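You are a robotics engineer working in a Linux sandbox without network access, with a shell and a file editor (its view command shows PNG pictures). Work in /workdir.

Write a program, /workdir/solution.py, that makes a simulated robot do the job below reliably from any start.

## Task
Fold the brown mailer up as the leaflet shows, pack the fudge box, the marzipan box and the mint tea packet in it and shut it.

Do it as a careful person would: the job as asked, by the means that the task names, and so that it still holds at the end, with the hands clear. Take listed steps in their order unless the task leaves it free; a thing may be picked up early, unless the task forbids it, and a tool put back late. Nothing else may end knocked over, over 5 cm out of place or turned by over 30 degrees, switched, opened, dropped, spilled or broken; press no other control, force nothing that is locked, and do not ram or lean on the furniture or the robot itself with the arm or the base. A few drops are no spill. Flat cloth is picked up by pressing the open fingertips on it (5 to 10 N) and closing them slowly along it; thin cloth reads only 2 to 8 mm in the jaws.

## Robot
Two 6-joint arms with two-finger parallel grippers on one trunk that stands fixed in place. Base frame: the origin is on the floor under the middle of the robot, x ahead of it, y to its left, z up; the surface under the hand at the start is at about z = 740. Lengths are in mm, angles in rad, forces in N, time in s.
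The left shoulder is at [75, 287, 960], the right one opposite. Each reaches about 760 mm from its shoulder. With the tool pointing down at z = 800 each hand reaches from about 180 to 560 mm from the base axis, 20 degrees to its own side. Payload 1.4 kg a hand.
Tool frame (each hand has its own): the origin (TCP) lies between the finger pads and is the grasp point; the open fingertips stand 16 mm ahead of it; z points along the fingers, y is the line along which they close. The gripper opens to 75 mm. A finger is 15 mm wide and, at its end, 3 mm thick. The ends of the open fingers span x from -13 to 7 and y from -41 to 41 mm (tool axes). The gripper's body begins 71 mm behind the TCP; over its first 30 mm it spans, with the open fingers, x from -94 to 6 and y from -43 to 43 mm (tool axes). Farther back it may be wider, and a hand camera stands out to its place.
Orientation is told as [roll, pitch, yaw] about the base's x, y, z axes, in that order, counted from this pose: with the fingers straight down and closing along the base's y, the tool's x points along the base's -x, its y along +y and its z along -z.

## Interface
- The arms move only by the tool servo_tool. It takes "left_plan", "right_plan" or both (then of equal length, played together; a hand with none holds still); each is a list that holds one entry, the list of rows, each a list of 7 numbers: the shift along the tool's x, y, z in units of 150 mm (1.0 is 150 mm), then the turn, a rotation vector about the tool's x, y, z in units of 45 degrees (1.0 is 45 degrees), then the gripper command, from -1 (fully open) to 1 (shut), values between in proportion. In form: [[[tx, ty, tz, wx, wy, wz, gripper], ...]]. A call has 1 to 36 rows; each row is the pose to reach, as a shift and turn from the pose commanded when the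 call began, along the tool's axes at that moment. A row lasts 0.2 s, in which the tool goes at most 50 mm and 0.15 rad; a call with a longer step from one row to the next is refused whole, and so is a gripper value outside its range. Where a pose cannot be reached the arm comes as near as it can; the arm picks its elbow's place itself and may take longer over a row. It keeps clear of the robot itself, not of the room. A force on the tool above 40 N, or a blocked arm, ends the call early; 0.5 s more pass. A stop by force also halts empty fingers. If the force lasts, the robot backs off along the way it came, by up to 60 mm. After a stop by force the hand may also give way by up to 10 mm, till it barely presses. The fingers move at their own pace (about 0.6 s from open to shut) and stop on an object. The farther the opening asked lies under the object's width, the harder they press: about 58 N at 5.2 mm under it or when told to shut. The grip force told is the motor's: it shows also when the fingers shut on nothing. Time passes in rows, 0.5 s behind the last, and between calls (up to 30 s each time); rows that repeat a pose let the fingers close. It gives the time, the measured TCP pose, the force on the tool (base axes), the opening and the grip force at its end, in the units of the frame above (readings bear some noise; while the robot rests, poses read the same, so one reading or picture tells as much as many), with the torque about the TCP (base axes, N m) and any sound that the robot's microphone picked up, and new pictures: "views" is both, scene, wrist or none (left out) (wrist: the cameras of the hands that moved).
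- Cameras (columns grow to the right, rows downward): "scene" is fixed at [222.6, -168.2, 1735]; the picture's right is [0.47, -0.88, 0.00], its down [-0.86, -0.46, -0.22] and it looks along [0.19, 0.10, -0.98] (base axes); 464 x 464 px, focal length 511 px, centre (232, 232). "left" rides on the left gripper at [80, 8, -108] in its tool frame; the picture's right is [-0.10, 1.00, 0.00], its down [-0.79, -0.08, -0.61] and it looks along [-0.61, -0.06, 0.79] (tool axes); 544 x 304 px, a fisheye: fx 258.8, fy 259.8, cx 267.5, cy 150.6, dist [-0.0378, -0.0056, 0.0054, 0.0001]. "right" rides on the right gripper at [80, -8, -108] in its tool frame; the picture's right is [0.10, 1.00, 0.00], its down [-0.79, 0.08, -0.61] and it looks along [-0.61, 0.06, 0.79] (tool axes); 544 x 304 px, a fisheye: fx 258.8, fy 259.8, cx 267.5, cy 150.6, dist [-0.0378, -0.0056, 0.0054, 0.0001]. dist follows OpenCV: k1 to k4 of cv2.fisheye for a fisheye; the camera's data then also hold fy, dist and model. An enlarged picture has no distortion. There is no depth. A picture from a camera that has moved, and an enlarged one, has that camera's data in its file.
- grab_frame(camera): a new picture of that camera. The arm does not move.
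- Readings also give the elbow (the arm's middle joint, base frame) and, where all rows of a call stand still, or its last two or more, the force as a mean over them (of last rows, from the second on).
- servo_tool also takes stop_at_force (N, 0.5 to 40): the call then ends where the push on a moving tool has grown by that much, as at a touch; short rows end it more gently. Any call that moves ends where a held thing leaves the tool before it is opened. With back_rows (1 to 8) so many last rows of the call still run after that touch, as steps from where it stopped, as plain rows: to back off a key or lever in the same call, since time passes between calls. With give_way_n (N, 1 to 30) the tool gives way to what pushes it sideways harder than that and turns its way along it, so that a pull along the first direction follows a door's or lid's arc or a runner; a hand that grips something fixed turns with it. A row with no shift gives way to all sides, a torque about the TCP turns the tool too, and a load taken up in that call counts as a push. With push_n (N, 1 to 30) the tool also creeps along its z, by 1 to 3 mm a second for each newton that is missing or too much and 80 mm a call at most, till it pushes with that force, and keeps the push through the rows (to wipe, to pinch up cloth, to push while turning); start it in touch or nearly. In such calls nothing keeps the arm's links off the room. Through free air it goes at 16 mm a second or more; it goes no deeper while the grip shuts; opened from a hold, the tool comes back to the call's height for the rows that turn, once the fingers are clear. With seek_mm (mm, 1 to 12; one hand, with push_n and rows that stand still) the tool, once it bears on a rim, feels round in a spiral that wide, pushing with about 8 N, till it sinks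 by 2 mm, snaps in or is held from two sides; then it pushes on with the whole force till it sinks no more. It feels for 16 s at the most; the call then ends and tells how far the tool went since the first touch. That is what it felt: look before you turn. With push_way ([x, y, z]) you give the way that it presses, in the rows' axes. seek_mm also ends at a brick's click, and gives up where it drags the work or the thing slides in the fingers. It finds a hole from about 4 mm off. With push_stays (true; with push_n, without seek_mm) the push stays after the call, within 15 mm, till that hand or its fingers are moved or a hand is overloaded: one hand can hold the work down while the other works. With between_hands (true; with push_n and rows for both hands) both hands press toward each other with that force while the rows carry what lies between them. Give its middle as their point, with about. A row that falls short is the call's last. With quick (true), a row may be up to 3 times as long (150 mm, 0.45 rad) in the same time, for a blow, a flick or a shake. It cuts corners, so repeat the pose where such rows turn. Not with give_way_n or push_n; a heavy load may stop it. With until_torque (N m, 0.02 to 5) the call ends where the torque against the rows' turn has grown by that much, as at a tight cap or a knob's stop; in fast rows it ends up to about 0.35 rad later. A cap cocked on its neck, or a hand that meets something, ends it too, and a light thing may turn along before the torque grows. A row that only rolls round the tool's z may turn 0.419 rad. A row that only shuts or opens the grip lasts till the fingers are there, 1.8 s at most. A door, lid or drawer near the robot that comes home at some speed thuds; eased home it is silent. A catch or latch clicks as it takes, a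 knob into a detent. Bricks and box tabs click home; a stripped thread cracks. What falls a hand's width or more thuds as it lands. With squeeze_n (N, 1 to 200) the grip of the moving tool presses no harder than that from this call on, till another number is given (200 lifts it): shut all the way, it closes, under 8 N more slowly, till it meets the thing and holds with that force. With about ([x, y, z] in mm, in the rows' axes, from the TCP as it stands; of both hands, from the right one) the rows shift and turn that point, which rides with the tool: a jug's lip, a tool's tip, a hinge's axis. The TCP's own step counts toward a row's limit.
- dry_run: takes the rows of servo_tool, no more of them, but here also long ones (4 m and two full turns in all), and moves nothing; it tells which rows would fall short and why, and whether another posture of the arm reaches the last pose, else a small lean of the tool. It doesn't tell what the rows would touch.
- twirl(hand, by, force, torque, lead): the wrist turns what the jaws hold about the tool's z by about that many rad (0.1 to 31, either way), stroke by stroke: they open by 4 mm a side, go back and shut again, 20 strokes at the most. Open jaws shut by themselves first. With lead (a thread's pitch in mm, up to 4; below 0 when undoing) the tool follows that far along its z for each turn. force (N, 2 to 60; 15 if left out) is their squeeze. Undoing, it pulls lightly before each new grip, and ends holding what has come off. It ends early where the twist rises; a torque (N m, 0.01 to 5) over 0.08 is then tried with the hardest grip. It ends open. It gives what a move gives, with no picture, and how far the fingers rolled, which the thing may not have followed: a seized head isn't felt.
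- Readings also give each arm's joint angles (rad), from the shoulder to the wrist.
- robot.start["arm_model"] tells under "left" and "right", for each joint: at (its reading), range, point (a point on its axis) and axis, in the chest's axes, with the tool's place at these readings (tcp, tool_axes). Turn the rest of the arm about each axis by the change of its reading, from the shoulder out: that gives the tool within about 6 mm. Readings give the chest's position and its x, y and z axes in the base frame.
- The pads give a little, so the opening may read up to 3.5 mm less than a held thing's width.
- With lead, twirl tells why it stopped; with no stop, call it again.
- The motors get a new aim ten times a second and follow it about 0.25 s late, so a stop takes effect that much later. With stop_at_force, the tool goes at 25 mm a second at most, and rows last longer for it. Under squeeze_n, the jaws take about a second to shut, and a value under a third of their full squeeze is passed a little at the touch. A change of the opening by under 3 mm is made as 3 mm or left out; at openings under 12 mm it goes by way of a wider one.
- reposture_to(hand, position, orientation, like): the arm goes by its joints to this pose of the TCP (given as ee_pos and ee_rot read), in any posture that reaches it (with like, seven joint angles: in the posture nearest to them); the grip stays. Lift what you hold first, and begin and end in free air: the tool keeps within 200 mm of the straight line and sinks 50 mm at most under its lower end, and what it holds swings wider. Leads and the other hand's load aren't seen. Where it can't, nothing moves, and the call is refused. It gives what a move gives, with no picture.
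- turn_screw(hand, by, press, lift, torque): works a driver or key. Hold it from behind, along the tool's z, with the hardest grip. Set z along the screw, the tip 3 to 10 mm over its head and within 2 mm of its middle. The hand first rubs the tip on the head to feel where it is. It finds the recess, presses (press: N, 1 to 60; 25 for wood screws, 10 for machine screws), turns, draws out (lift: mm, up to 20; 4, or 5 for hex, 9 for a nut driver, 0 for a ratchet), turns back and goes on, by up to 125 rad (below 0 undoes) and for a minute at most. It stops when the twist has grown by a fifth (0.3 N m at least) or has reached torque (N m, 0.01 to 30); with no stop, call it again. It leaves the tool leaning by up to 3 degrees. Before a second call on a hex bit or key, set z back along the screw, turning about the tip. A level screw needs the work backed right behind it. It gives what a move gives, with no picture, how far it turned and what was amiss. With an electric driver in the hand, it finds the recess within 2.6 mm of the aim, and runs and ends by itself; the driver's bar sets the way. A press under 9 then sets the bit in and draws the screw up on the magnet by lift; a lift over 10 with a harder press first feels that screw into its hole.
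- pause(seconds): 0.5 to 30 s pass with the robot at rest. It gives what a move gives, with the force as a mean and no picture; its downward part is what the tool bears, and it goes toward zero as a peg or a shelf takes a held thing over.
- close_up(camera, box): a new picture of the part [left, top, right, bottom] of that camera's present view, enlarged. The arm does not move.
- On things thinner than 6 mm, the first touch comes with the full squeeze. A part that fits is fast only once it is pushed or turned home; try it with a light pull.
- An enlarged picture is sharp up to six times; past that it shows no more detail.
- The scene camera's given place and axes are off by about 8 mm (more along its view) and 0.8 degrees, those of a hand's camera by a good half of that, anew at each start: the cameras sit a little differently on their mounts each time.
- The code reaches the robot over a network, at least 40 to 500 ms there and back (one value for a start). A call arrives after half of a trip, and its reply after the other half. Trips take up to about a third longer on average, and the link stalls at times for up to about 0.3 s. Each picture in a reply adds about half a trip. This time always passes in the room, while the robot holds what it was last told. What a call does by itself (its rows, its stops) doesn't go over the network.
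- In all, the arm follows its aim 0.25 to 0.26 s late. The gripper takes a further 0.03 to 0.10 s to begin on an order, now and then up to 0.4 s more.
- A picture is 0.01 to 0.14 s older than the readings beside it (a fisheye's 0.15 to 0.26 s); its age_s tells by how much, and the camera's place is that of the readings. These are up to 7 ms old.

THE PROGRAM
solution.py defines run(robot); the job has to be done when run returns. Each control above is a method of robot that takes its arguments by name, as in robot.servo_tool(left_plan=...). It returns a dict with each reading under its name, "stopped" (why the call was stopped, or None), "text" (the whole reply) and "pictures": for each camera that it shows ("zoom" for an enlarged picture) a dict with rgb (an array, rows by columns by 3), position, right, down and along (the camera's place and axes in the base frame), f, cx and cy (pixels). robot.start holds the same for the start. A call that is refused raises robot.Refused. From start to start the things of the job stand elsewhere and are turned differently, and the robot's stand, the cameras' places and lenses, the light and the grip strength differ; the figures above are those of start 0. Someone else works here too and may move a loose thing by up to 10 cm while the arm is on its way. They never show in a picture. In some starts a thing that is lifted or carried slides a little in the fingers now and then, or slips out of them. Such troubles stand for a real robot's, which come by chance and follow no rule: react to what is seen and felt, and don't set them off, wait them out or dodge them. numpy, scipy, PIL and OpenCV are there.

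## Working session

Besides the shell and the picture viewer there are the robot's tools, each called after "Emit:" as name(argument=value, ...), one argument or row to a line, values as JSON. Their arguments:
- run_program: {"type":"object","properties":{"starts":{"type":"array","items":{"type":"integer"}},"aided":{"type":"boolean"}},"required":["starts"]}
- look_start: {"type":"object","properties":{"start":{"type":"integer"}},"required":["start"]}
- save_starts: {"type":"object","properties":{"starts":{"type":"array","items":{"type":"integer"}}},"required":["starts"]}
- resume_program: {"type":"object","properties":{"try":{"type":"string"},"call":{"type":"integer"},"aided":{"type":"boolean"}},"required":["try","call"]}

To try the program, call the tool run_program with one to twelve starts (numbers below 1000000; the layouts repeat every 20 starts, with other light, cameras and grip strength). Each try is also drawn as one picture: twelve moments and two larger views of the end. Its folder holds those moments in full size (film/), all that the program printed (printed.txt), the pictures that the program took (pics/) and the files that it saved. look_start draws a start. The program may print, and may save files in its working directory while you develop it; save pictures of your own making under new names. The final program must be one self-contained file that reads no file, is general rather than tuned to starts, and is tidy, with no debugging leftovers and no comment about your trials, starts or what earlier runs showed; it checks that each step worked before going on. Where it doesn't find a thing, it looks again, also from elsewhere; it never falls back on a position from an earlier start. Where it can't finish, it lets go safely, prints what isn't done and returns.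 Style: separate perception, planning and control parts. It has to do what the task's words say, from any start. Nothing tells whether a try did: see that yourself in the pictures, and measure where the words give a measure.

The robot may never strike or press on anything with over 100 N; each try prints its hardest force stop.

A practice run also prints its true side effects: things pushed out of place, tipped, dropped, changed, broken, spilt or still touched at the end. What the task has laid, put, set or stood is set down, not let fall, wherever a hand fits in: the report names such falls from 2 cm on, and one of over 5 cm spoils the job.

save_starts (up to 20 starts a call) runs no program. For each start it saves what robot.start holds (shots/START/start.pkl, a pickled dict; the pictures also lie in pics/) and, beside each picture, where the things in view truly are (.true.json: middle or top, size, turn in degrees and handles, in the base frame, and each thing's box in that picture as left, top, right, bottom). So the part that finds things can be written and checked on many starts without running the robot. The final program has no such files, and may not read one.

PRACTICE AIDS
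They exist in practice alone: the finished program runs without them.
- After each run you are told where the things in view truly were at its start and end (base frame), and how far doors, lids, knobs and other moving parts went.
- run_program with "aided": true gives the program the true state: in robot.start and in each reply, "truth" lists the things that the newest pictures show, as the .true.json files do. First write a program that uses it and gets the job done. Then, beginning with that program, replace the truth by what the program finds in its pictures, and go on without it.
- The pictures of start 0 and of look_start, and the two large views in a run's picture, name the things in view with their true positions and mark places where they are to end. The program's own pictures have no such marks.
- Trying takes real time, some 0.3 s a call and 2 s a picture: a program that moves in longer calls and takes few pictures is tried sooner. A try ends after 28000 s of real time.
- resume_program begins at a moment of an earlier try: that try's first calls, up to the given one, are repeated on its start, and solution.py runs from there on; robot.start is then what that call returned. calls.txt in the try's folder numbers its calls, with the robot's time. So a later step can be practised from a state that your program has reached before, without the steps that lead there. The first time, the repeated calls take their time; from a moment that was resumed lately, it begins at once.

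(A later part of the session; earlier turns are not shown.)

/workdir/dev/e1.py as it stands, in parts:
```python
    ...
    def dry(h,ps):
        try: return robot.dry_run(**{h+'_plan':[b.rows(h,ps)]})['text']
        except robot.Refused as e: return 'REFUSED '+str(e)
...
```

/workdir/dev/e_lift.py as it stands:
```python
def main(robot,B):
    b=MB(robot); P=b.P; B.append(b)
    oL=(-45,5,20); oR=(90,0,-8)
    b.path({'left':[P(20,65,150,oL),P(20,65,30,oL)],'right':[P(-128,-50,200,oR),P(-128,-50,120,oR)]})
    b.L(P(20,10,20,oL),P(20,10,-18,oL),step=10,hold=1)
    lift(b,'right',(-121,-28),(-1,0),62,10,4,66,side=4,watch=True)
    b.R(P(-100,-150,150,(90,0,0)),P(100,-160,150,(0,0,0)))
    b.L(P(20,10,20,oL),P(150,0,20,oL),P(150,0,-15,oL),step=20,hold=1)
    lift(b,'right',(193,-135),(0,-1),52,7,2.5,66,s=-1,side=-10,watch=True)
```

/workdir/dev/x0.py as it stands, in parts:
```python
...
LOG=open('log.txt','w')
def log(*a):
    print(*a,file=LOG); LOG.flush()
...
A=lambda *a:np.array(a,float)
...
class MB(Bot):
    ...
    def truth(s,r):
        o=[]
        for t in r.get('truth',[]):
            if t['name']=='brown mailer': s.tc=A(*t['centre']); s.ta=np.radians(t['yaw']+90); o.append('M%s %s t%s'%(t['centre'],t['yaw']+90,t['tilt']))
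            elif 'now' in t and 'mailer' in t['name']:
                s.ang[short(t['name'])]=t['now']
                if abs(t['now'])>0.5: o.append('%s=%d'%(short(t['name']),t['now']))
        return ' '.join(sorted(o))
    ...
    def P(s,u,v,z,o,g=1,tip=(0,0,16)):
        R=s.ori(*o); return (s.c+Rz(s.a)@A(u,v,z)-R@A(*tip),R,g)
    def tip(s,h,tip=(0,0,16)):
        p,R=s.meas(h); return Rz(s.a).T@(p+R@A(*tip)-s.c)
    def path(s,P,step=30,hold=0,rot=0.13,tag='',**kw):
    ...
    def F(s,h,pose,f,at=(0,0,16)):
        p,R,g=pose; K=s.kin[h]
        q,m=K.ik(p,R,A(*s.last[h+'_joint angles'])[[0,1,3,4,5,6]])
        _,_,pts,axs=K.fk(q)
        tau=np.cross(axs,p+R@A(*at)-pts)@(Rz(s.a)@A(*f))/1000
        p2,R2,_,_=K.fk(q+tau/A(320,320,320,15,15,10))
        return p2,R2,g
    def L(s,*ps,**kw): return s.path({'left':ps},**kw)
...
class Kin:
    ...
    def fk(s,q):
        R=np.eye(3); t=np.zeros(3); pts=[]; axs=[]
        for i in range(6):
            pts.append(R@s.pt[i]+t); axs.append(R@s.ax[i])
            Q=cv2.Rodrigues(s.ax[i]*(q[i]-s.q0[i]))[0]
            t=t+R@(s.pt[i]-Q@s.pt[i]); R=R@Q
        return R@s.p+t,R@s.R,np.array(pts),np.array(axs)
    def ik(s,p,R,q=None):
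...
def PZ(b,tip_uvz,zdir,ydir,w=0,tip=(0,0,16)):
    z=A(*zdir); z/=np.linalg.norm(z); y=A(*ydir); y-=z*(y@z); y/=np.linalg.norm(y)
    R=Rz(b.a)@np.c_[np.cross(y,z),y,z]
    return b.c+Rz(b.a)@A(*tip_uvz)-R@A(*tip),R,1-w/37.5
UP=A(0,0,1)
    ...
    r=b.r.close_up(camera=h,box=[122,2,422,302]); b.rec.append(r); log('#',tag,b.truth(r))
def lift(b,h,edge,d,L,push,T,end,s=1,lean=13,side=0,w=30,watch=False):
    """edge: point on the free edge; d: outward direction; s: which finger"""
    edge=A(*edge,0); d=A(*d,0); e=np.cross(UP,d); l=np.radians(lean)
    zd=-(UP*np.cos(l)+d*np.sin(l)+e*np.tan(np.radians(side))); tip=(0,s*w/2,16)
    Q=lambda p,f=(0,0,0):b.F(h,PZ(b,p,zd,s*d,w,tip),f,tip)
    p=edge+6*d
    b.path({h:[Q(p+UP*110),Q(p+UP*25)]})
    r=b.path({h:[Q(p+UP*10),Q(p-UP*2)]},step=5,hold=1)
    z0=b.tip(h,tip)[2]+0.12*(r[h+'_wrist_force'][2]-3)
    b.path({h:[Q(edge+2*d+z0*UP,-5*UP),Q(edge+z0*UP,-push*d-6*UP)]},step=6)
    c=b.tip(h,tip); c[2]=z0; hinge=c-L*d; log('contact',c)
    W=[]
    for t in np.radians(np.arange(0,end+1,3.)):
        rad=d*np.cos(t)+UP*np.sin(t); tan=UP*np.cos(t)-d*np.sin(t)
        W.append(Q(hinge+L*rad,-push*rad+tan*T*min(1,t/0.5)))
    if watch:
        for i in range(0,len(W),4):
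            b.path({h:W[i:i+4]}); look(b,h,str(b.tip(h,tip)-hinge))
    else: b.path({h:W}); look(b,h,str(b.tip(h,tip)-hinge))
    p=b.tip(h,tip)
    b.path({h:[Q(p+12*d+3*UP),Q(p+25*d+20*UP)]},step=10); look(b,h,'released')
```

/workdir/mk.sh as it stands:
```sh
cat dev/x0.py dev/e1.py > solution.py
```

```bash
cd /workdir; cat > tmp/prepcol.py <<'EOF'
import pickle,glob,re,numpy as np,os,sys
os.chdir('/workdir/tmp'); exec(open('../dev/x0.py').read())
am,ch,D=pickle.load(open(sorted(glob.glob('../runs/*/dry.pkl'))[-1],'rb'))
K={h:Kin({'arm_model':am,'chest position':ch},h) for h in('left','right')}
from collections import Counter
C=Counter(); arm=[];body=[]
for h,PB,qo,t in D:
    m=re.search(r'\(row (\d+): ([^;]+); short by ([\d.]+) mm',t)
    if not m: C[t[:20]]+=1; continue
    row,why,sh=int(m[1]),m[2],float(m[3]); C[why[:32]]+=1
    if row<3: C['early']+=1; continue
    p,R,g=PB[row-1]; d=PB[row-2][0]-p; d/=np.linalg.norm(d); p=p+d*min(sh,10)
    q,_=K[h].ik(p,R,A(0,.3,1.5,1.2,1.57,0)); f=K[h].fk(q); o='left' if h=='right' else 'right'
    if 'other arm' in why: arm.append((f,K[o].fk(qo),h,g))
    elif 'body' in why: body.append((f,h))
print(C,len(arm),len(body)); pickle.dump((arm,body),open('col.pkl','wb'))
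EOF
python3 tmp/prepcol.py
cat > tmp/fitcol.py <<'EOF'
import pickle,numpy as np
from scipy.optimize import least_squares
np.set_printoptions(precision=0,suppress=True,linewidth=200)
arm,body=pickle.load(open('/workdir/tmp/col.pkl','rb'))
def pack(F): return [np.array([f[i] for f in F]) for i in range(3)]
F1,F2=pack([a[0] for a in arm]),pack([a[1] for a in arm])
def S(F,x):
    p,R,pts=F; H=x[:-4].reshape(-1,4); H=np.r_[H,H*[1,-1,1,1]]
    c=[p[:,None]+np.einsum('nij,kj->nki',R,H[:,:3]),pts[:,3:4]+np.linspace(0,1,10)[None,:,None]*(pts[:,2:3]-pts[:,3:4]),pts[:,4:5],pts[:,5:6]]
    return np.concatenate(c,1),np.r_[H[:,3],x[-4],[x[-3]]*9,x[-2],x[-1]]
def gap(x,T=2):
    (c1,r1),(c2,r2)=S(F1,x),S(F2,x)
    d=(np.linalg.norm(c1[:,:,None]-c2[:,None],axis=3)-r1[:,None]-r2).reshape(len(c1),-1); m=d.min(1)
    return m if not T else m-T*np.log(np.exp(-(d-m[:,None])/T).sum(1))
x0=np.r_[0,10,0,20, -20,20,-40,25, -70,25,-75,35, -15,25,-85,35, 85,5,-125,35, -44,10,-130,45, 30,5,-110,30, 50,45,45,45.]
x=x0
for T in (8,3,0):
    r=least_squares(lambda x:np.r_[gap(x,T),(x-x0)*0.15],x,loss='soft_l1',f_scale=3,max_nfev=30); x=r.x
print(x[:-4].reshape(-1,4),x[-4:]); e=gap(x,0); print(len(e),np.percentile(e,[0,2,10,50,90,98,100]))
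np.save('/workdir/tmp/colx.npy',x)
FB=pack([b[0] for b in body]); c,rr=S(FB,x)
def bgap(y):
    dx=c[...,0]-y[0]; dz=np.maximum(np.maximum(c[...,2]-y[2],y[1]-c[...,2]),0)
    return (np.hypot(np.maximum(dx,0),dz)+np.minimum(dx,0)*(dz==0)-rr).min(1)
r=least_squares(bgap,[150,870,920.],loss='soft_l1',f_scale=3); print(r.x,np.percentile(bgap(r.x),[0,2,10,50,90,98,100]))
EOF
python3 tmp/fitcol.py
```

```text
Counter({'the arm would meet the other arm': 392, "the arm would meet the robot's b": 278, 'every row is in reac': 276, 'joint 6 at its end (1 is at the ': 90, "the arm can't take that pose fro": 48, 'joint 4 at its end (1 is at the ': 48, 'joint 3 at its end (1 is at the ': 5, 'joint 4, 6 at its end (1 is at t': 1, 'joint 3, 6 at its end (1 is at t': 1, 'the arm is stretched': 1}) 392 278
[[ -13.   39.   16.    6.]
 [   9.   40.  -54.   11.]
 [ -76.   39.  -61.    8.]
 [  -8.   23.  -85.    8.]
 [ 105.    0. -126.   -3.]
 [ -58.   24. -135.   17.]
 [  36.   -0. -115.    0.]] [59. 28. 49.  0.]
392 [-25. -18.  -9.  -0.   7.  18.  33.]
[131. 847. 932.] [-115.  -93.  -68.    1.   35.   43.   52.]
```

```bash
cd /workdir; cat > tmp/fitbody.py <<'EOF'
import pickle,numpy as np
from scipy.optimize import least_squares
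np.set_printoptions(precision=0,suppress=True,linewidth=200)
arm,body=pickle.load(open('/workdir/tmp/col.pkl','rb'))
p,R,pts=[np.array([b[0][i] for b in body]) for i in range(3)]
x=np.load('/workdir/tmp/colx.npy'); H=x[:-4].reshape(-1,4); H=np.r_[H,H*[1,-1,1,1]]
c=np.concatenate([p[:,None]+np.einsum('nij,kj->nki',R,H[:,:3]),pts[:,3:4],pts[:,4:5]],1); rr=np.r_[H[:,3],59,49]
def box(c,x,y,z0,z1):
    d=np.stack([c[...,0]-x,np.abs(c[...,1])-y,np.maximum(c[...,2]-z1,z0-c[...,2])],-1)
    return np.linalg.norm(np.maximum(d,0),axis=-1)+np.minimum(d.max(-1),0)
def g(y): return (np.minimum(box(c,y[0],500,y[1],y[2]),box(c,y[3],y[4],y[5],y[6]))-rr).min(1)
best=None; rng=np.random.default_rng(0)
for k in range(40):
    y0=np.array([150,860,920,150,100,700,1100.])+rng.normal(size=7)*[40,40,30,50,60,80,100]
    r=least_squares(g,y0,loss='soft_l1',f_scale=3)
    if best is None or r.cost<best.cost: best=r
print(best.x,np.percentile(g(best.x),[0,2,10,50,90,98,100]))
e=g(best.x)
for i in np.argsort(-np.abs(e))[:14]: print(body[i][1][0],round(e[i]),'tcp',p[i],'j4',pts[i,3],'j5',pts[i,4],'elb',pts[i,2])
EOF
python3 tmp/fitbody.py
```

```text
[ 359.  865.  857.  457.  -51.  729. 1230.] [-35.  -9.  -6.  -0.   8.  16.  23.]
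l -35 tcp [183. 101. 771.] j4 [231. 236. 940.] j5 [276. 219. 871.] elb [ 200.  247. 1190.]
l 23 tcp [173. 128. 847.] j4 [ 176.  138. 1091.] j5 [ 207.   94. 1027.] elb [  50.  313. 1222.]
r -22 tcp [182. -62. 763.] j4 [ 224. -190.  946.] j5 [ 271. -159.  884.] elb [ 181. -219. 1192.]
r -22 tcp [252. -74. 766.] j4 [ 154. -240.  906.] j5 [ 222. -197.  884.] elb [ 245. -183. 1134.]
l 18 tcp [172.  62. 855.] j4 [ 223.   98. 1090.] j5 [ 245.   70. 1014.] elb [  89.  265. 1223.]
r 18 tcp [ 170. -125.  838.] j4 [ 206. -147. 1077.] j5 [ 238. -113. 1007.] elb [  65. -295. 1224.]
l 18 tcp [175.  50. 847.] j4 [ 159.   90. 1089.] j5 [ 181.   44. 1022.] elb [  68.  282. 1224.]
r 17 tcp [159.  60. 869.] j4 [  58.   55. 1080.] j5 [  58.  110. 1017.] elb [  59. -167. 1199.]
l 16 tcp [176. -86. 849.] j4 [ 142.  -34. 1085.] j5 [ 158.  -98. 1034.] elb [  89.  182. 1204.]
r 15 tcp [181.  81. 836.] j4 [ 170.   78. 1082.] j5 [ 181.  117. 1008.] elb [ 105. -144. 1183.]
l 15 tcp [177. -78. 847.] j4 [ 167.   29. 1067.] j5 [ 190.  -30. 1012.] elb [  92.  219. 1215.]
l 14 tcp [176. -79. 840.] j4 [ 171.  -31. 1081.] j5 [ 189.  -84. 1019.] elb [ 101.  179. 1201.]
l 14 tcp [174.  24. 846.] j4 [ 200.   47. 1088.] j5 [ 219.   11. 1015.] elb [  95.  236. 1219.]
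r 13 tcp [174.   7. 854.] j4 [ 148.  -26. 1095.] j5 [ 167.   32. 1038.] elb [  81. -235. 1220.]
```

```bash
cd /workdir; cat > tmp/fitbody.py <<'EOF'
import pickle,numpy as np
from PIL import Image,ImageDraw
np.set_printoptions(precision=0,suppress=True,linewidth=200)
arm,body=pickle.load(open('/workdir/tmp/col.pkl','rb'))
p,R,pts=[np.array([b[0][i] for b in body]) for i in range(3)]
H=np.array([[0,41,16,3],[0,-41,16,3],[-100,45,-75,0],[-100,-45,-75,0],[-100,45,-100,0],[-100,-45,-100,0],[6,45,-75,0],[6,-45,-75,0],[100,20,-110,0],[100,-20,-110,0],[100,20,-142,0],[100,-20,-142,0],[-44,0,-150,35]])
c=np.concatenate([p[:,None]+np.einsum('nij,kj->nki',R,H[:,:3]),pts[:,3:4],pts[:,4:5]],1); rr=np.r_[H[:,3],45,40]
im=Image.new('RGB',(1300,520),'white'); d=ImageDraw.Draw(im)
col=['red']*2+['blue']*6+['green']*4+['orange','black','purple']
for x in range(0,350,50): d.line([x*1.5,0,x*1.5,520],fill='#ddd'); d.text((x*1.5,0),str(x),fill='black'); d.line([550,520-x*1.5,1300,520-x*1.5],fill='#ddd'); d.text((550,508-x*1.5),str(x),fill='black')
for z in range(750,1150,50): d.line([0,(1150-z)*1.2,520,(1150-z)*1.2],fill='#ddd'); d.text((0,(1150-z)*1.2),str(z),fill='black')
for C in c:
    for k,q in enumerate(C):
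        X=q[0]-rr[k]; d.ellipse([X*1.5-1.5,(1150-q[2])*1.2-1.5,X*1.5+1.5,(1150-q[2])*1.2+1.5],fill=col[k])
        if q[2]<960: d.ellipse([925-q[1]-1.5,520-X*1.5-1.5,925-q[1]+1.5,520-X*1.5+1.5],fill=col[k])
im.save('/workdir/tmp/a.png')
EOF
python3 tmp/fitbody.py
```

```text
(no output)
```

View /workdir/tmp/a.png

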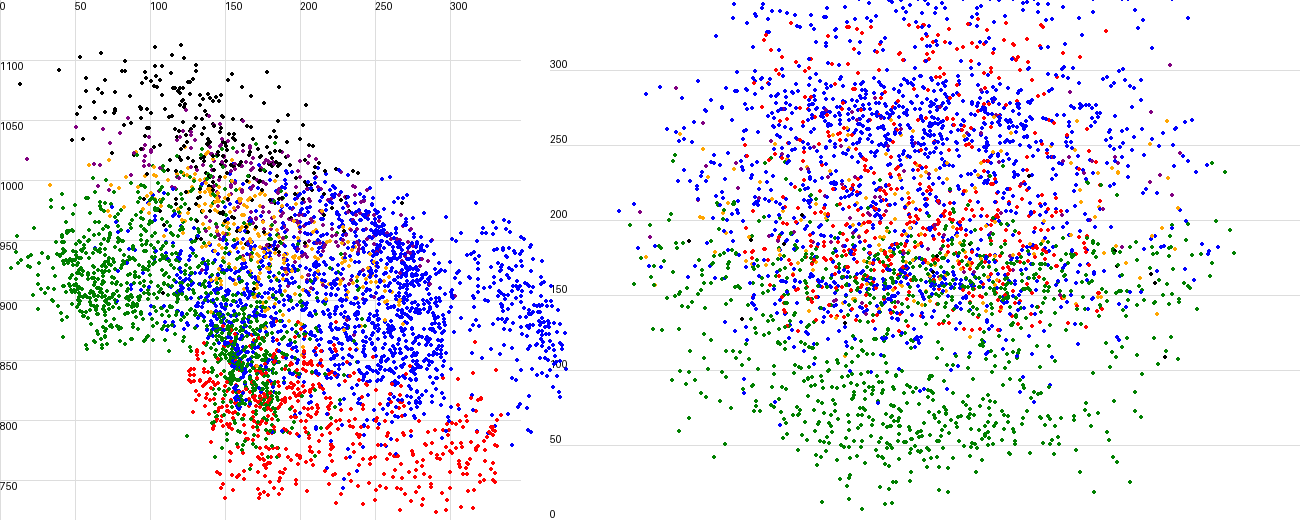

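```bash
cd /workdir
cp dev/e_lift.py dev/e1.py; sed -i 's/P(-128,-50,120,oR)/P(-128,-50,25,oR)/' dev/e1.py; sed -i 's/b.path({h:\[Q(p+UP\*110),Q(p+UP\*25)\]})/b.path({h:[Q(p+UP*over),Q(p+UP*25)]})/; s/w=30,watch=False/w=30,watch=False,over=25/' dev/x0.py; sed -i 's/s=-1,side=-10/s=-1,side=-10,over=100/; s/b.R(P(-100,-150,150,(90,0,0)),/b.R(P(-140,-150,70,(90,0,-5)),P(-100,-170,150,(70,0,0)),/' dev/e1.py; sh mk.sh
```

```text
(no output)
```

Emit:
run_program(
  starts=[5],
  aided=true,
)

```text
start 5: the program ran to its end; ended at 22 s after 18 calls; force stops 0; side effects: gift box is still touched; picture: runs/022_start5/film.png
truly, at the start (base frame, mm): brown mailer middle [386.0, 24.0, 741.0], turned -97.0 degrees; fudge box middle [598.0, 234.0, 749.0], turned -13.0 degrees; brown mailer inside top [390.0, 23.0, 743.0], turned -97.0 degrees; marzipan box middle [415.0, -254.0, 749.0], turned -15.0 degrees; mint tea packet middle [544.0, -218.0, 749.0], turned 103.0 degrees; waste strainer middle [361.0, 481.0, 765.0], turned -90.0 degrees; waste bowl middle [361.0, 571.0, 780.0], turned -90.0 degrees; brown mailer right inner wall middle [362.0, -169.0, 741.0], turned to 0.0 degrees (shut 90.0, open 0.0); brown mailer right front ear middle [283.0, -80.0, 741.0], turned to -0.0 degrees (shut 90.0, open 0.0); brown mailer right wall top middle [366.0, -135.0, 741.0], turned to 0.0 degrees (shut 90.0, open 0.0); brown mailer right outer wall middle [370.0, -100.0, 741.0], turned to -0.0 degrees (shut 90.0, open 0.0); thumb screw middle [451.0, 481.0, 779.0], turned -90.0 degrees; brown mailer right back ear middle [460.0, -103.0, 741.0], turned to 0.0 degrees (shut 90.0, open 0.0); waste gasket middle [451.0, 571.0, 765.0], turned -90.0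 degrees; brown mailer front wall middle [297.0, 35.0, 741.0], turned to 0.0 degrees (shut 90.0, open 0.0); long slat middle [461.0, -353.0, 770.0], turned -180.0 degrees
truly, at the end (base frame, mm): brown mailer middle [387.0, 24.0, 741.0], turned -97.0 degrees; fudge box middle [598.0, 234.0, 749.0], turned -13.0 degrees; brown mailer inside top [391.0, 23.0, 743.0], turned -97.0 degrees; marzipan box middle [415.0, -254.0, 749.0], turned -15.0 degrees; mint tea packet middle [544.0, -218.0, 749.0], turned 103.0 degrees; brown mailer back wall middle [477.0, 12.0, 741.0], turned to 0.0 degrees (shut 90.0, open 0.0); brown mailer front wall middle [297.0, 35.0, 742.0], turned to 0.1 degrees (shut 90.0, open 0.0); brown mailer left outer wall middle [402.0, 148.0, 742.0], turned to 0.0 degrees (shut 90.0, open 0.0); brown mailer left back ear middle [490.0, 128.0, 742.0], turned to 0.0 degrees (shut 90.0, open 0.0); brown mailer right front ear middle [284.0, -81.0, 742.0], turned to -0.0 degrees (shut 90.0, open 0.0); brown mailer left wall top middle [406.0, 182.0, 742.0], turned to -0.0 degrees (shut 90.0, open 0.0); brown mailer left front ear middle [313.0, 150.0, 742.0], turned to -0.0 degrees (shut 90.0, open 0.0); brown mailer right outer wall middle [371.0, -100.0, 741.0], turned to 0.0 degrees (shut 90.0, open 0.0); brown mailer right back ear middle [461.0, -103.0, 742.0], turned to 0.0 degrees (shut 90.0, open 0.0); brown mailer lid middle [565.0, 1.0, 742.0], turned to -0.0 degrees (shut 90.0, open 0.0); brown mailer right wall top middle [367.0, -135.0, 742.0], turned to -0.0 degrees (shut 90.0, open 0.0)
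truly, parts that move: brown mailer right inner wall turns from 90 (shut) to 0 (open) degrees: 0 at the start, 0 to 0 on the way, 0 at the end; brown mailer right front ear turns from 90 (shut) to 0 (open) degrees: -0 at the start, -0 to -0 on the way, -0 at the end; brown mailer right wall top turns from 90 (shut) to 0 (open) degrees: 0 at the start, 0 to 0 on the way, -0 at the end; brown mailer right outer wall turns from 90 (shut) to 0 (open) degrees: -0 at the start, -0 to -0 on the way, 0 at the end; brown mailer right back ear turns from 90 (shut) to 0 (open) degrees: 0 at the start, 0 to 0 on the way, 0 at the end; brown mailer front wall turns from 90 (shut) to 0 (open) degrees: 0 at the start, 0 to 5.3 on the way, 0.1 at the end; brown mailer left outer wall turns from 90 (shut) to 0 (open) degrees: -0 at the start, -0 to -0 on the way, 0 at the end; brown mailer left back ear turns from 90 (shut) to 0 (open) degrees: 0 at the start, 0 to 0 on the way, 0 at the end
```

```bash
cd /workdir; ./lg - 200 2>/dev/null || true; ./lg "" 200
```

```text
#1 L tip[18.4 67.3 33.3] e[-1.5 2.1 3.3] r1.2 F[-1 -1 2] w0 R tip[-130.1 -55.2 27.3] e[-2 -4.8 2.4] r1.4 F[-1 1 2] w0  
#2 L tip[15.7 11.9 -0.3] e[-3.9 2 17.6] r2.0 F[1 6 28] w0  
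#3 R tip[-114.3 -26.4 28.9] e[-1.8 1.6 0.6] r1.0 F[-2 -6 2] w30  
#4 R tip[-114 -29.3 4.7] e[-1.4 -1 3.4] r0.7 F[-2 -3 10] w30  
#5 R tip[-103.4 -28.2 5.8] e[-21.3 -5.4 -4.4] r6.0 F[-12 -7 5] w31  contact [-118 -27.9 2.3] 
#6 R tip[-101.8 -27.8 13.2] e[-26.4 -5.8 -10.6] r7.3 F[-9 4 -4] w31  
# [-60.4 0.5 7.4] M[386, 24, 741.0] -7.0 t0 fW=5 
#8 R tip[-85.8 -26.2 29.4] e[-15.2 -4.5 -7.1] r4.3 F[1 0 -3] w30  
# [-44.2 1.9 22.9] M[387, 24, 741.0] -7.0 t0 
#10 R tip[-65.6 -20.1 44.8] e[-2 1.2 -2.9] r0.7 F[-0 1 -3] w30  
# [-23.8 8 37.4] M[387, 24, 741.0] -7.0 t0 
#12 R tip[-58.9 -21.8 53.7] e[-0.9 0.2 -1.9] r0.5 F[-1 2 -3] w30  
# [-17.1 6.4 46.3] M[387, 24, 741.0] -7.0 t0 
#14 R tip[-51 -23.5 59.7] e[0.9 -0.9 -1.5] r0.7 F[-1 1 -4] w30  
# [-9.2 4.7 52.5] M[387, 24, 741.0] -7.0 t0 
#16 R tip[-45.4 -21.9 64.8] e[1.6 1.3 1] r0.8 F[-1 -4 -0] w30  
# [-3.7 6.3 57.8] M[387, 24, 741.0] -7.0 t0 
#18 R tip[-52.1 -21.1 67.5] e[17.4 0.6 -16.1] r2.4 F[-3 -4 1] w30 {'right hand out of reach, approached as far as the arm can': 'row 2 (row 2: the arm would meet the other arm; short by 10.0 mm and 0.
```

```bash
cd /workdir; cat > dev/e1.py <<'EOF'
def trial(b,push,lean,side,yaw,w=30,s=1):
    h='right'; edge=A(-121,-30,0); d=A(-1,0,0); L=62; e=np.cross(UP,d); l=np.radians(lean)
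    zd=-(UP*np.cos(l)+d*np.sin(l)+e*np.tan(np.radians(side))); tip=(0,s*w/2,16)
    Q=lambda p,f=(0,0,0):b.F(h,PZ(b,p,zd,s*(d+e*np.tan(np.radians(yaw))),w,tip),f,tip)
    LOG.seek(0,2); n=LOG.tell()
    p=edge+6*d
    b.path({h:[Q(p+UP*25)]})
    r=b.path({h:[Q(p+UP*10),Q(p-UP*2)]},step=5,hold=1)
    z0=b.tip(h,tip)[2]+0.12*(r[h+'_wrist_force'][2]-3)
    r=b.path({h:[Q(edge+2*d+z0*UP,-5*UP),Q(edge+z0*UP,-push*d-8*UP)]},step=6)
    c=b.tip(h,tip); cz=c[2]; c[2]=z0; hinge=c-L*d; o='# push %s lean %s side %s yaw %s z0 %.1f cz %.1f F%s:'%(push,lean,side,yaw,z0,cz,r['right_wrist_force'])
    for t in np.radians(np.arange(3,27,3.)):
        rad=d*np.cos(t)+UP*np.sin(t); tan=UP*np.cos(t)-d*np.sin(t)
        r=b.path({h:[Q(hinge+L*rad,-push*rad+tan*4*min(1,t/0.5))]},views='wrist'); a=b.ang['fW']
        o+=' (%.1f s%.1f F%.0f,%.0f)'%(a,b.tip(h,tip)[2]-z0-62*np.sin(np.radians(a)),r['right_wrist_force'][0],r['right_wrist_force'][2])
        if t>0.1 and a<1: break
    p=b.tip(h,tip); b.path({h:[Q(p+25*d+8*UP)]},step=10)
    LOG.seek(n); LOG.truncate(); log(o,b.truth(b.last) or b.truth(b.rec[-2]))
def main(robot,B):
    b=MB(robot); P=b.P; B.append(b)
    oL=(-45,5,25); oR=(90,0,-8)
    b.path({'left':[P(20,65,150,oL),P(20,65,30,oL)],'right':[P(-128,-50,200,oR),P(-128,-50,25,oR)]})
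    b.L(P(20,10,20,oL),P(20,10,-20,oL),step=10,hold=1)
    for a in((10,13,4,0),(10,8,10,12),(10,8,10,-12),(6,8,10,12),(6,8,10,-12),(10,25,4,0),(15,13,4,0)): trial(b,*a)
EOF
sh mk.sh
```

```text
(no output)
```

Emit:
run_program(
  starts=[5],
  aided=true,
)

```text
start 5: the program ran to its end; ended at 76 s after 59 calls; force stops 0; side effects: gift box is still touched; picture: runs/023_start5/film.png
truly, at the start (base frame, mm): brown mailer middle [386.0, 24.0, 741.0], turned -97.0 degrees; fudge box middle [598.0, 234.0, 749.0], turned -13.0 degrees; brown mailer inside top [390.0, 23.0, 743.0], turned -97.0 degrees; marzipan box middle [415.0, -254.0, 749.0], turned -15.0 degrees; mint tea packet middle [544.0, -218.0, 749.0], turned 103.0 degrees; waste strainer middle [361.0, 481.0, 765.0], turned -90.0 degrees; waste bowl middle [361.0, 571.0, 780.0], turned -90.0 degrees; brown mailer right inner wall middle [362.0, -169.0, 741.0], turned to 0.0 degrees (shut 90.0, open 0.0); brown mailer right front ear middle [283.0, -80.0, 741.0], turned to -0.0 degrees (shut 90.0, open 0.0); brown mailer right wall top middle [366.0, -135.0, 741.0], turned to 0.0 degrees (shut 90.0, open 0.0); brown mailer right outer wall middle [370.0, -100.0, 741.0], turned to -0.0 degrees (shut 90.0, open 0.0); thumb screw middle [451.0, 481.0, 779.0], turned -90.0 degrees; brown mailer right back ear middle [460.0, -103.0, 741.0], turned to 0.0 degrees (shut 90.0, open 0.0); waste gasket middle [451.0, 571.0, 765.0], turned -90.0 degrees; brown mailer front wall middle [297.0, 35.0, 741.0], turned to 0.0 degrees (shut 90.0, open 0.0); long slat middle [461.0, -353.0, 770.0], turned -180.0 degrees
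truly, at the end (base frame, mm): brown mailer middle [397.0, 17.0, 741.0], turned -94.0 degrees; fudge box middle [598.0, 234.0, 749.0], turned -13.0 degrees; brown mailer inside top [401.0, 17.0, 743.0], turned -94.0 degrees; marzipan box middle [415.0, -254.0, 749.0], turned -15.0 degrees; mint tea packet middle [544.0, -218.0, 749.0], turned 103.0 degrees; brown mailer front wall middle [307.0, 23.0, 742.0], turned to 0.6 degrees (shut 90.0, open 0.0); brown mailer back wall middle [487.0, 11.0, 742.0], turned to 0.0 degrees (shut 90.0, open 0.0); brown mailer left outer wall middle [405.0, 142.0, 742.0], turned to 0.0 degrees (shut 90.0, open 0.0); brown mailer right front ear middle [299.0, -93.0, 742.0], turned to 0.0 degrees (shut 90.0, open 0.0); brown mailer left back ear middle [494.0, 127.0, 742.0], turned to 0.1 degrees (shut 90.0, open 0.0); brown mailer left front ear middle [316.0, 139.0, 742.0], turned to 0.0 degrees (shut 90.0, open 0.0); brown mailer left wall top middle [408.0, 176.0, 742.0], turned to -0.0 degrees (shut 90.0, open 0.0); brown mailer right outer wall middle [388.0, -108.0, 742.0], turned to 0.1 degrees (shut 90.0, open 0.0); brown mailer right back ear middle [477.0, -105.0, 742.0], turned to 0.0 degrees (shut 90.0, open 0.0); brown mailer lid middle [576.0, 4.0, 742.0], turned to -0.0 degrees (shut 90.0, open 0.0); brown mailer left inner wall middle [410.0, 211.0, 742.0], turned to -0.0 degrees (shut 90.0, open 0.0)
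truly, parts that move: brown mailer right inner wall turns from 90 (shut) to 0 (open) degrees: 0 at the start, 0 to 0 on the way, 0 at the end; brown mailer right front ear turns from 90 (shut) to 0 (open) degrees: -0 at the start, -0 to -0 on the way, 0 at the end; brown mailer right wall top turns from 90 (shut) to 0 (open) degrees: 0 at the start, 0 to 0 on the way, -0 at the end; brown mailer right outer wall turns from 90 (shut) to 0 (open) degrees: -0 at the start, -0 to 0.1 on the way, 0.1 at the end; brown mailer right back ear turns from 90 (shut) to 0 (open) degrees: 0 at the start, 0 to 0 on the way, 0 at the end; brown mailer front wall turns from 90 (shut) to 0 (open) degrees: 0 at the start, 0 to 13.2 on the way, 0.6 at the end; brown mailer left outer wall turns from 90 (shut) to 0 (open) degrees: -0 at the start, -0 to 0.1 on the way, 0 at the end; brown mailer left back ear turns from 90 (shut) to 0 (open) degrees: 0 at the start, 0 to 0.1 on the way, 0.1 at the end
```

```bash
cd /workdir; ./lg "" 400
```

```text
#1 L tip[18.1 67.8 32.2] e[-1.8 2.6 2.3] r1.4 F[-1 -1 2] w0 R tip[-130.4 -54.6 27.7] e[-2.4 -4.3 2.8] r1.3 F[-1 0 2] w0  
#2 L tip[14.3 11.9 -1.9] e[-5.2 2.1 18] r2.7 F[1 8 30] w0  
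# push 10 lean 13 side 4 yaw 0 z0 2.5 cz 2.2 F[-10.1, -5.1, 6.4]: (0.3 s1.0 F-10,-2) (2.5 s1.2 F-10,-6) (5.8 s1.2 F-10,-4) (8.0 s1.4 F-10,-6) (10.7 s1.3 F-10,-5) (13.2 s1.4 F-10,-6) (0.1 s23.2 F-0,-3) M[387, 23, 741.0] -7.0 t0 
# push 10 lean 8 side 10 yaw 12 z0 2.5 cz 2.0 F[-11.9, -4, 6.2]: (1.2 s0.9 F-6,-4) (3.0 s1.3 F-8,-5) (5.3 s1.4 F-8,-4) (8.5 s1.5 F-10,-6) (10.7 s1.6 F-10,-5) (0.5 s21.9 F-0,-3) M[389, 22, 741.0] -6.0 t0 
# push 10 lean 8 side 10 yaw -12 z0 3.0 cz 2.8 F[-6.3, -0.6, 5.0]: (-0.0 s2.7 F-8,-2) (0.0 s9.0 F1,-5) M[389, 22, 741.0] -6.0 t0 
# push 6 lean 8 side 10 yaw 12 z0 2.3 cz 1.9 F[-6.9, -2, 5.1]: (1.3 s0.7 F-6,-4) (3.6 s1.0 F-5,-5) (6.6 s1.2 F-4,-5) (1.3 s12.5 F0,-2) (1.3 s16.2 F-1,-4) (1.3 s20.8 F2,-3) (1.3 s23.6 F-0,-5) (1.3 s26.2 F0,-2) M[389, 21, 741.0] -6.0 t0 fW=1 
# push 6 lean 8 side 10 yaw -12 z0 3.1 cz 2.6 F[-7.2, -3.7, 7.4]: (0.4 s2.7 F0,-2) (0.0 s6.8 F-1,-3) M[389, 21, 741.0] -6.0 t0 
# push 10 lean 25 side 4 yaw 0 z0 2.0 cz 3.0 F[-5.8, 2.7, 3.3]: (0.0 s10.2 F1,-2) (0.0 s12.9 F-0,-3) M[389, 21, 741.0] -6.0 t0 
# push 15 lean 13 side 4 yaw 0 z0 2.3 cz 2.8 F[-10.7, 2, 2.5]: (0.6 s7.7 F0,1) (0.6 s14.6 F1,-3) M[397, 17, 741.0] -4.0 t0 fW=0
```

```bash
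cd /workdir; grep -l "Rin\|inner" runs/0*/log.txt | head; for r in 009 010 011; do echo == $r; sed -n '/^def main/,$p' runs/${r}_start5/solution.py | head -24 | cut -c1-170; ./lg $r 170 | head -24; done 2>/dev/null | head -90
```

```text
runs/014_start5/log.txt
== 009

#1 L tip[27 63 23.3] e[-2.9 2.8 3.3] r1.4 F[-1 -1 2] w0 R tip[-132.1 -43.9 22.8] e[-3.9 -3.7 2.8] r1.4 F[-2 0 2] w0  
#2 L tip[27.5 60.6 0.1] e[-2.3 0.6 15.1] r1.2 F[-1 2 27] w0  
#3 ((90, -10, 0), 1) R tip[-126.3 -52.4 0.6] e[-1.3 -2.2 4.2] r0.8 F[-1 -1 10] w0  
#5 R tip[-126.2 -51.4 1.8] e[-1.2 -1.3 0.4] r0.8 F[0 1 1] w0  M[386, 24, 741.0] -7.0 t0 
#7 R tip[-122.9 -51.3 1.8] e[-1.9 -1.2 0.4] r0.4 F[-3 -3 2] w0  M[386, 24, 741.0] -7.0 t0 
#9 R tip[-122.5 -50.7 1.9] e[-5.3 -0.7 0.5] r1.0 F[-5 -4 3] w0  M[386, 24, 741.0] -7.0 t0 
#11 R tip[-122.2 -50.7 1.7] e[-8.8 -0.8 0.3] r1.8 F[-6 -5 2] w0  M[386, 24, 741.0] -7.0 t0 
#13 R tip[-121.5 -50.8 1.1] e[-11.9 -0.8 -0.2] r2.7 F[-8 -4 5] w0  M[386, 24, 741.0] -7.0 t0 
#15 R tip[-121 -50.9 2.6] e[-11.3 -0.9 -1.7] r2.8 F[-7 -4 -0] w0  M[387, 24, 741.0] -7.0 t0 
#17 R tip[-121.3 -50.9 3.2] e[-11.6 -0.9 -4.1] r2.7 F[-4 3 -4] w0  M[387, 24, 741.0] -7.0 t0 
#19 R tip[-115.5 -52 7.1] e[-6.1 -1.9 -3.3] r1.5 F[-1 1 -3] w0  M[387, 24, 741.0] -7.0 t0 fW=0 
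#21 R tip[-112.3 -50.4 11.1] e[-3.2 -0.4 -2.3] r0.6 F[-0 1 -3] w0  M[387, 24, 741.0] -7.0 t0 fW=0 
#23 ((90, 0, 0), -1) R tip[-85.4 -52.3 2.7] e[-0.9 -2.1 5.7] r0.6 F[-2 -3 11] w75  
#25 R tip[-85.1 -51.5 3.5] e[-0.7 -1.4 1.5] r0.5 F[-0 0 4] w75  M[387, 24, 741.0] -7.0 t0 fW=0 
#27 R tip[-83 -52.2 3.5] e[-2.5 -2.1 1.5] r0.5 F[-4 -6 1] w75  M[387, 24, 741.0] -7.0 t0 fW=0 
#29 R tip[-82.7 -52.1 2.9] e[-6 -1.9 0.9] r1.2 F[-6 -5 3] w75  M[387, 24, 741.0] -7.0 t0 fW=0 
#31 R tip[-82.1 -52.2 3.7] e[-9.2 -2.1 1.7] r1.8 F[-8 -4 4] w75  M[387, 24, 741.0] -7.0 t0 fW=1 
#33 R tip[-81.8 -52.3 4] e[-12.5 -2.2 2] r2.7 F[-8 -3 5] w75  M[387, 24, 741.0] -7.0 t0 fW=2 
#35 R tip[-81.6 -52.2 4.7] e[-12.3 -2.1 -0.3] r2.9 F[-8 -3 1] w75  M[387, 24, 741.0] -7.0 t0 fW=3 
#37 R tip[-81.6 -52 5.5] e[-12.3 -1.9 -2.5] r2.9 F[-2 2 -3] w75  M[387, 23, 741.0] -7.0 t0 fW=3 
#39 R tip[-80.8 -52.5 6.9] e[-11.5 -2.4 -4.1] r2.9 F[-3 2 -5] w75  M[387, 23, 741.0] -7.0 t0 fW=3 
#41 R tip[-77.6 -52.7 10.4] e[-8.5 -2.6 -3.6] r2.2 F[0 2 -4] w75  M[387, 23, 741.0] -7.0 t0 fW=0
== 010

#1 L tip[36.3 73.2 23.1] e[-3.5 2.9 3.1] r1.4 F[-1 -1 2] w0 R tip[-132.1 -43.9 22.8] e[-3.9 -3.7 2.8] r1.4 F[-2 0 2] w0  
#2 L tip[37.4 70.6 0.2] e[-2.4 0.5 15.2] r1.1 F[-1 2 27] w0  
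#3 ((90, -6, 0), -1) R tip[-87.9 -60.9 5.4] e[-3 -0.8 4.5] r1.0 F[-3 -2 12] w75  
#4 R tip[-80.8 -62.1 6.6] e[-8.6 -2 0.2] r2.1 F[-6 -3 2] w75  M[388, 23, 741.0] -6.0 t0 
#6 R tip[-80 -62.3 8.6] e[-8.2 -2.2 -3.8] r2.3 F[-4 1 -3] w75  M[388, 23, 741.0] -6.0 t0 fW=0 
#8 R tip[-73.7 -60.2 15.3] e[-2.9 -0.3 -3.2] r0.9 F[0 1 -3] w75  M[388, 23, 741.0] -6.0 t0 fW=0 
#10 R tip[-72.3 -58.5 23.8] e[-2.4 1.4 -2.7] r0.8 F[0 0 -4] w75  M[388, 23, 741.0] -6.0 t0 fW=0 
#12 ((90, -12, 0), -1) R tip[-87.8 -60.9 8.7] e[-2.2 -0.8 4] r1.0 F[-2 -4 10] w75  
#13 R tip[-80.7 -61.3 9.8] e[-7.9 -1.2 0.1] r2.0 F[-5 -5 3] w75  M[388, 23, 741.0] -6.0 t0 
#15 R tip[-80.1 -61.2 12.3] e[-7.8 -1.2 -3.3] r2.0 F[-4 -0 -3] w75  M[388, 22, 741.0] -6.0 t0 fW=2 
#17 R tip[-74.8 -59.1 18.5] e[-3.4 0.9 -3.2] r0.9 F[-1 1 -4] w75  M[388, 22, 741.0] -6.0 t0 fW=1 
#19 R tip[-73 -58.1 26.8] e[-2.5 1.8 -2.9] r0.9 F[0 1 -3] w75  M[388, 22, 741.0] -6.0 t0 fW=1 
#21 ((90, -18, 0), -1) R tip[-87.6 -62 12.7] e[-1.2 -1.8 4.1] r0.7 F[-2 -4 12] w74  
#22 R tip[-81 -62.2 12.6] e[-7.3 -2.1 -0.6] r1.5 F[-6 -6 3] w75  M[388, 22, 741.0] -6.0 t0 
#24 R tip[-80.4 -62.4 14.1] e[-7.3 -2.3 -5] r1.8 F[-3 0 -4] w75  M[389, 22, 741.0] -6.0 t0 fW=1 
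#26 R tip[-76 -60.6 22] e[-3.6 -0.6 -3.2] r0.8 F[-1 0 -3] w75  M[389, 22, 741.0] -6.0 t0 fW=1 
#28 R tip[-74.3 -58.9 29.3] e[-2.8 1 -4] r0.7 F[0 0 -4] w75  M[389, 22, 741.0] -6.0 t0 fW=1 
#30 ((90, -10, 0), -1) R tip[-85.4 -62 8.3] e[-0.5 -1.8 4.7] r0.7 F[-3 -2 10] w75  
#31 R tip[-77 -63.2 7.5] e[-12.3 -3.1 -0.8] r2.5 F[-8 -6 3] w75  M[390, 21, 741.0] -5.0 t0 fW=0 
#33 R tip[-75.8 -63.9 9.3] e[-11.7 -3.7 -5] r2.6 F[-3 -0 -5] w75  M[391, 21, 741.0] -4.0 t0 fW=1 
#35 R tip[-75.3 -64.1 14.7] e[-11.7 -3.9 -5.6] r2.7 F[-4 0 -5] w75  M[391, 21, 741.0] -4.0 t0 fW=6 
#37 R tip[-65.3 -58.9 25] e[-3.2 1 -3.4] r0.6 F[-0 1 -3] w75  M[391, 20, 741.0] -4.0 t0 fW=0 
#39 ((90, -20, 0), 1) R tip[-125.6 -61.7 -0.1] e[-0.8 -1.5 3.9] r1.0 F[-1 -2 10] w0  
== 011

#1 L tip[16.7 3.6 22.7] e[-3.1 3.4 2.7] r1.3 F[-1 -1 2] w0 R tip[-62.3 -239.2 199.3] e[-2.1 0.7 -0.7] r1.0 F[3 2 1] w0  
#2 L tip[18.5 0.4 2.5] e[-1.4 0.4 8.5] r0.7 F[-0 1 14] w0  
#3 L tip[8.5 -2.9 2.5] e[31.6 -2.7 8.3] r7.6 F[8 2 15] w0 M[382, 22, 741.0] -7.0 t0  
#4 L tip[-19.6 2.5 16.8] e[0.4 2.4 -3.2] r0.7 F[-0 -0 -3] w0 M[375, 22, 742.0] -7.0 t0  
#5 L tip[37.2 71 0.7] e[-2.7 1 12.7] r1.1 F[-2 2 25] w0  
#6 R tip[-137.7 -51.2 -13.9] e[-2.5 -1.2 1.1] r0.6 F[-0 -2 3] w0 M[375, 22, 741.0] -7.0 t0  
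#7 R tip[-126.8 -51.3 -14.4] e[-8.3 -1.3 0.6] r1.8 F[-6 -3 4] w0 M[375, 22, 741.0] -7.0 t0  
#8 R tip[-126.8 -50.8 -13.4] e[-16.7 -0.8 -3.3] r4.3 F[-9 -4 -1] w0 M[375, 22, 741.0] -7.0 t0  
#9 R tip[-125.1 -52.6 -3.1] e[-15.4 -2.5 -6.2] r4.2 F[-5 3 -7] w0 M[375, 22, 741.0] -7.0 t0  
#10 R tip[-108 -50.7 13.4] e[-3 -0.7 -2.9] r0.9 F[-1 1 -4] w0 M[375, 22, 741.0] -7.0 t0  
#11 R tip[-100.4 -49.2 25.7] e[-2.4 0.8 -2.5] r0.6 F[1 0 -3] w0 M[375, 22, 741.0] -7.0 t0  
#12 R tip[-90.3 -49.9 36.4] e[-1.9 0.1 -1.9] r0.6 F[0 2 -3] w0 M[375, 22, 741.0] -7.0 t0  
#13 R tip[-78.5 -49.3 43.6] e[-1.6 0.6 -2.1] r0.5 F[-0 -1 -3] w0 M[375, 22, 741.0] -7.0 t0  
#14 R tip[-64 -48.6 49.9] e[0 1.3 -0.1] r0.6 F[-3 -5 -0] w0 M[375, 22, 741.0] -7.0 t0  
#15 R tip[-131.3 -48.9 58.1] e[-1.1 1 -1.9] r0.8 F[3 5 -1] w0 M[375, 22, 741.0] -7.0 t0  
#16 R tip[-131.7 -49.1 59.1] e[-1.5 0.9 -1.9] r0.8 F[1 3 -3] w0 M[375, 22, 741.0] -7.0 t0 {'left_mean force': [0.13, 2.49, 24.68], 'right_mean force': [1.86, 2.37, -2.85]
```

```bash
cd /workdir; for r in 014; do sed -n '/^def main/,$p' runs/${r}_start5/solution.py | cut -c1-190; ./lg $r 300 | sed 's/ e\[[^]]*\] r[0-9.]*//; s/M\[[^]]*\] [-0-9.]* t0//' ; done
```

```text
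def main(robot,B):
    b=MB(robot); P=b.P; B.append(b)
    oL=(-45,0,15); oR=(0,0,0)
    b.path({'left':[P(0,20,200,oL),P(0,20,20,oL)],'right':[P(0,-232,200,oR),P(0,-232,20,oR)]})
    b.L(P(0,20,-15,oL),step=5,hold=1)
    for oR,g,tip,push in (((0,0,-10),1,(0,3,16),4),((0,0,-20),1,(0,3,16),4),((0,0,-8),-1,(0,-37.5,16),4)):
        Q=lambda v,z,f=0:b.F('right',P(-5,v,z,oR,g,tip),(0,f,0),tip)
        b.R(Q(-228,20),Q(-228,10),Q(-228,-3),step=5,hold=1,tag=str((oR,g)))
        z0=b.tip('right',tip)[2]+0.0
        c=(261,122) if g>0 else (197,118)
        b.R(Q(-228,z0),Q(-225,z0,push),step=6); log(b.truth(b.zoom('right',25,c)))
        for z in (6,12,20):
            b.R(Q(-225+z*.1,z0+z,push),step=4); log(b.truth(b.zoom('right',25,c)))
        if b.tip('right',tip)[1]<-220: break
    for v,z in ((-215,40),(-195,50),(-170,50),(-140,50),(-110,50),(-90,50)):
        b.R(Q(v,z),step=8,hold=1,views='both')
    b.R(Q(-230,70),step=8,hold=1,views='both')
    b.R(Q(-230,71),step=8,hold=20,views='both')

#1 L tip[-3.4 23.7 23.3] F[-1 -1 2] w0 R tip[-5.3 -232.3 22.9] e[-4.9 -0.2 2.9] r1.3 F[-1 1 2] w0  
#2 L tip[-3 21.2 0] F[-1 3 29] w0  
#3 ((0, 0, -10), 1) R tip[-7.7 -232.2 0.1] F[-0 -0 11] w0  
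#4 R tip[-4.6 -223.8 1.4] F[-5 -4 2] w0   
#6 R tip[-4.2 -223.4 4.4] F[0 -4 -3] w0   Rout=1 
#8 R tip[-4.3 -223.5 10.4] F[1 -2 -3] w0   Rin=1 Rout=2 Rtop=1 
#10 R tip[-2.9 -217.6 20.1] F[3 -0 -3] w0   Rin=1 Rtop=0 
#12 ((0, 0, -20), 1) R tip[-8.1 -231 1.1] F[-3 -2 13] w0  
#13 R tip[-5.5 -223.7 2.8] F[5 -2 -3] w0   Rin=0 Rtop=0 
#15 R tip[-5.7 -223.4 7] F[1 -3 -4] w0   Rin=0 Rout=1 Rtop=0 
#17 R tip[-5.3 -223.1 12.6] F[-0 -4 -4] w0   Rin=1 Rout=3 Rtop=1 
#19 R tip[-5.1 -222.3 20.5] F[-0 -1 -3] w0   Rin=2 Rout=5 Rtop=3 
#21 ((0, 0, -8), -1) R tip[-12.2 -242 4.1] F[2 -18 12] w73  
#22 R tip[-12.9 -235.4 8.9] F[0 -18 -1] w73   Rin=2 Rtop=2 
#24 R tip[-12.5 -234.6 14.1] F[1 -17 -1] w73   Rin=5 Rtop=4 
#26 R tip[-12.9 -233.1 20.3] F[0 -16 0] w73   Rin=8 Rtop=7 
#28 R tip[-12.7 -230.3 29.7] F[-0 -17 0] w73   Rin=13 Rtop=11 
#30 R tip[-12.1 -223.2 43.2] F[3 -13 4] w74  Rin=26 Rtop=13  
#31 R tip[-10.7 -167.6 55.8] F[-3 -3 2] w75  Rin=89 Rout=3 Rtop=11  
#32 R tip[-7.1 -138.5 54.5] F[-6 -4 0] w75  Rin=113 Rout=9 Rtop=11  
#33 R tip[-4.4 -104.9 55.3] F[-5 -5 1] w75  Rin=85 Rtop=4  
#34 R tip[-4.9 -84 55.3] F[-3 -9 3] w75  Rin=103 Rout=3 Rtop=7  
#35 R tip[-5 -83.3 54.2] F[-3 -13 4] w74  Rin=103 Rout=3 Rtop=7 {'right hand out of reach, approached as far as the arm can': 'row 2 (row 2: the arm would meet the other arm; short by 7.0 mm and 0.0 rad)'} ", line 89, in path  if any('short' in str(v) f
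```

```bash
cd /workdir
cat > tmp/tops.py <<'EOF'
import pickle,json,glob,sys,numpy as np,cv2
ims=[]
for s in map(int,sys.argv[1:]):
    st=pickle.load(open(f'shots/{s}/start.pkl','rb')); p=st['pictures']['scene']
    X,Y=np.meshgrid(np.arange(900,100,-2.),np.arange(600,-500,-2.),indexing='ij')
    P=np.stack([X,Y,0*X+742],-1)-p['position']; z=P@p['along']
    im=cv2.remap(p['rgb'],(P@p['right']/z*p['f']+p['cx']-.5).astype('f4'),(P@p['down']/z*p['f']+p['cy']-.5).astype('f4'),cv2.INTER_CUBIC)
    for x in range(200,900,100): cv2.line(im,(0,(900-x)//2),(12,(900-x)//2),(255,255,0)); cv2.putText(im,str(x),(14,(900-x)//2+4),0,.35,(255,255,0))
    cv2.putText(im,str(s),(500,25),0,.8,(255,0,0),2); ims.append(im)
cv2.imwrite('tmp/a.png',np.vstack([np.hstack(ims[i:i+3]) for i in range(0,len(ims),3)])[...,::-1])
EOF
python3 tmp/tops.py 4 15 16 18 0 12 10 17 9
```

```text
(no output)
```

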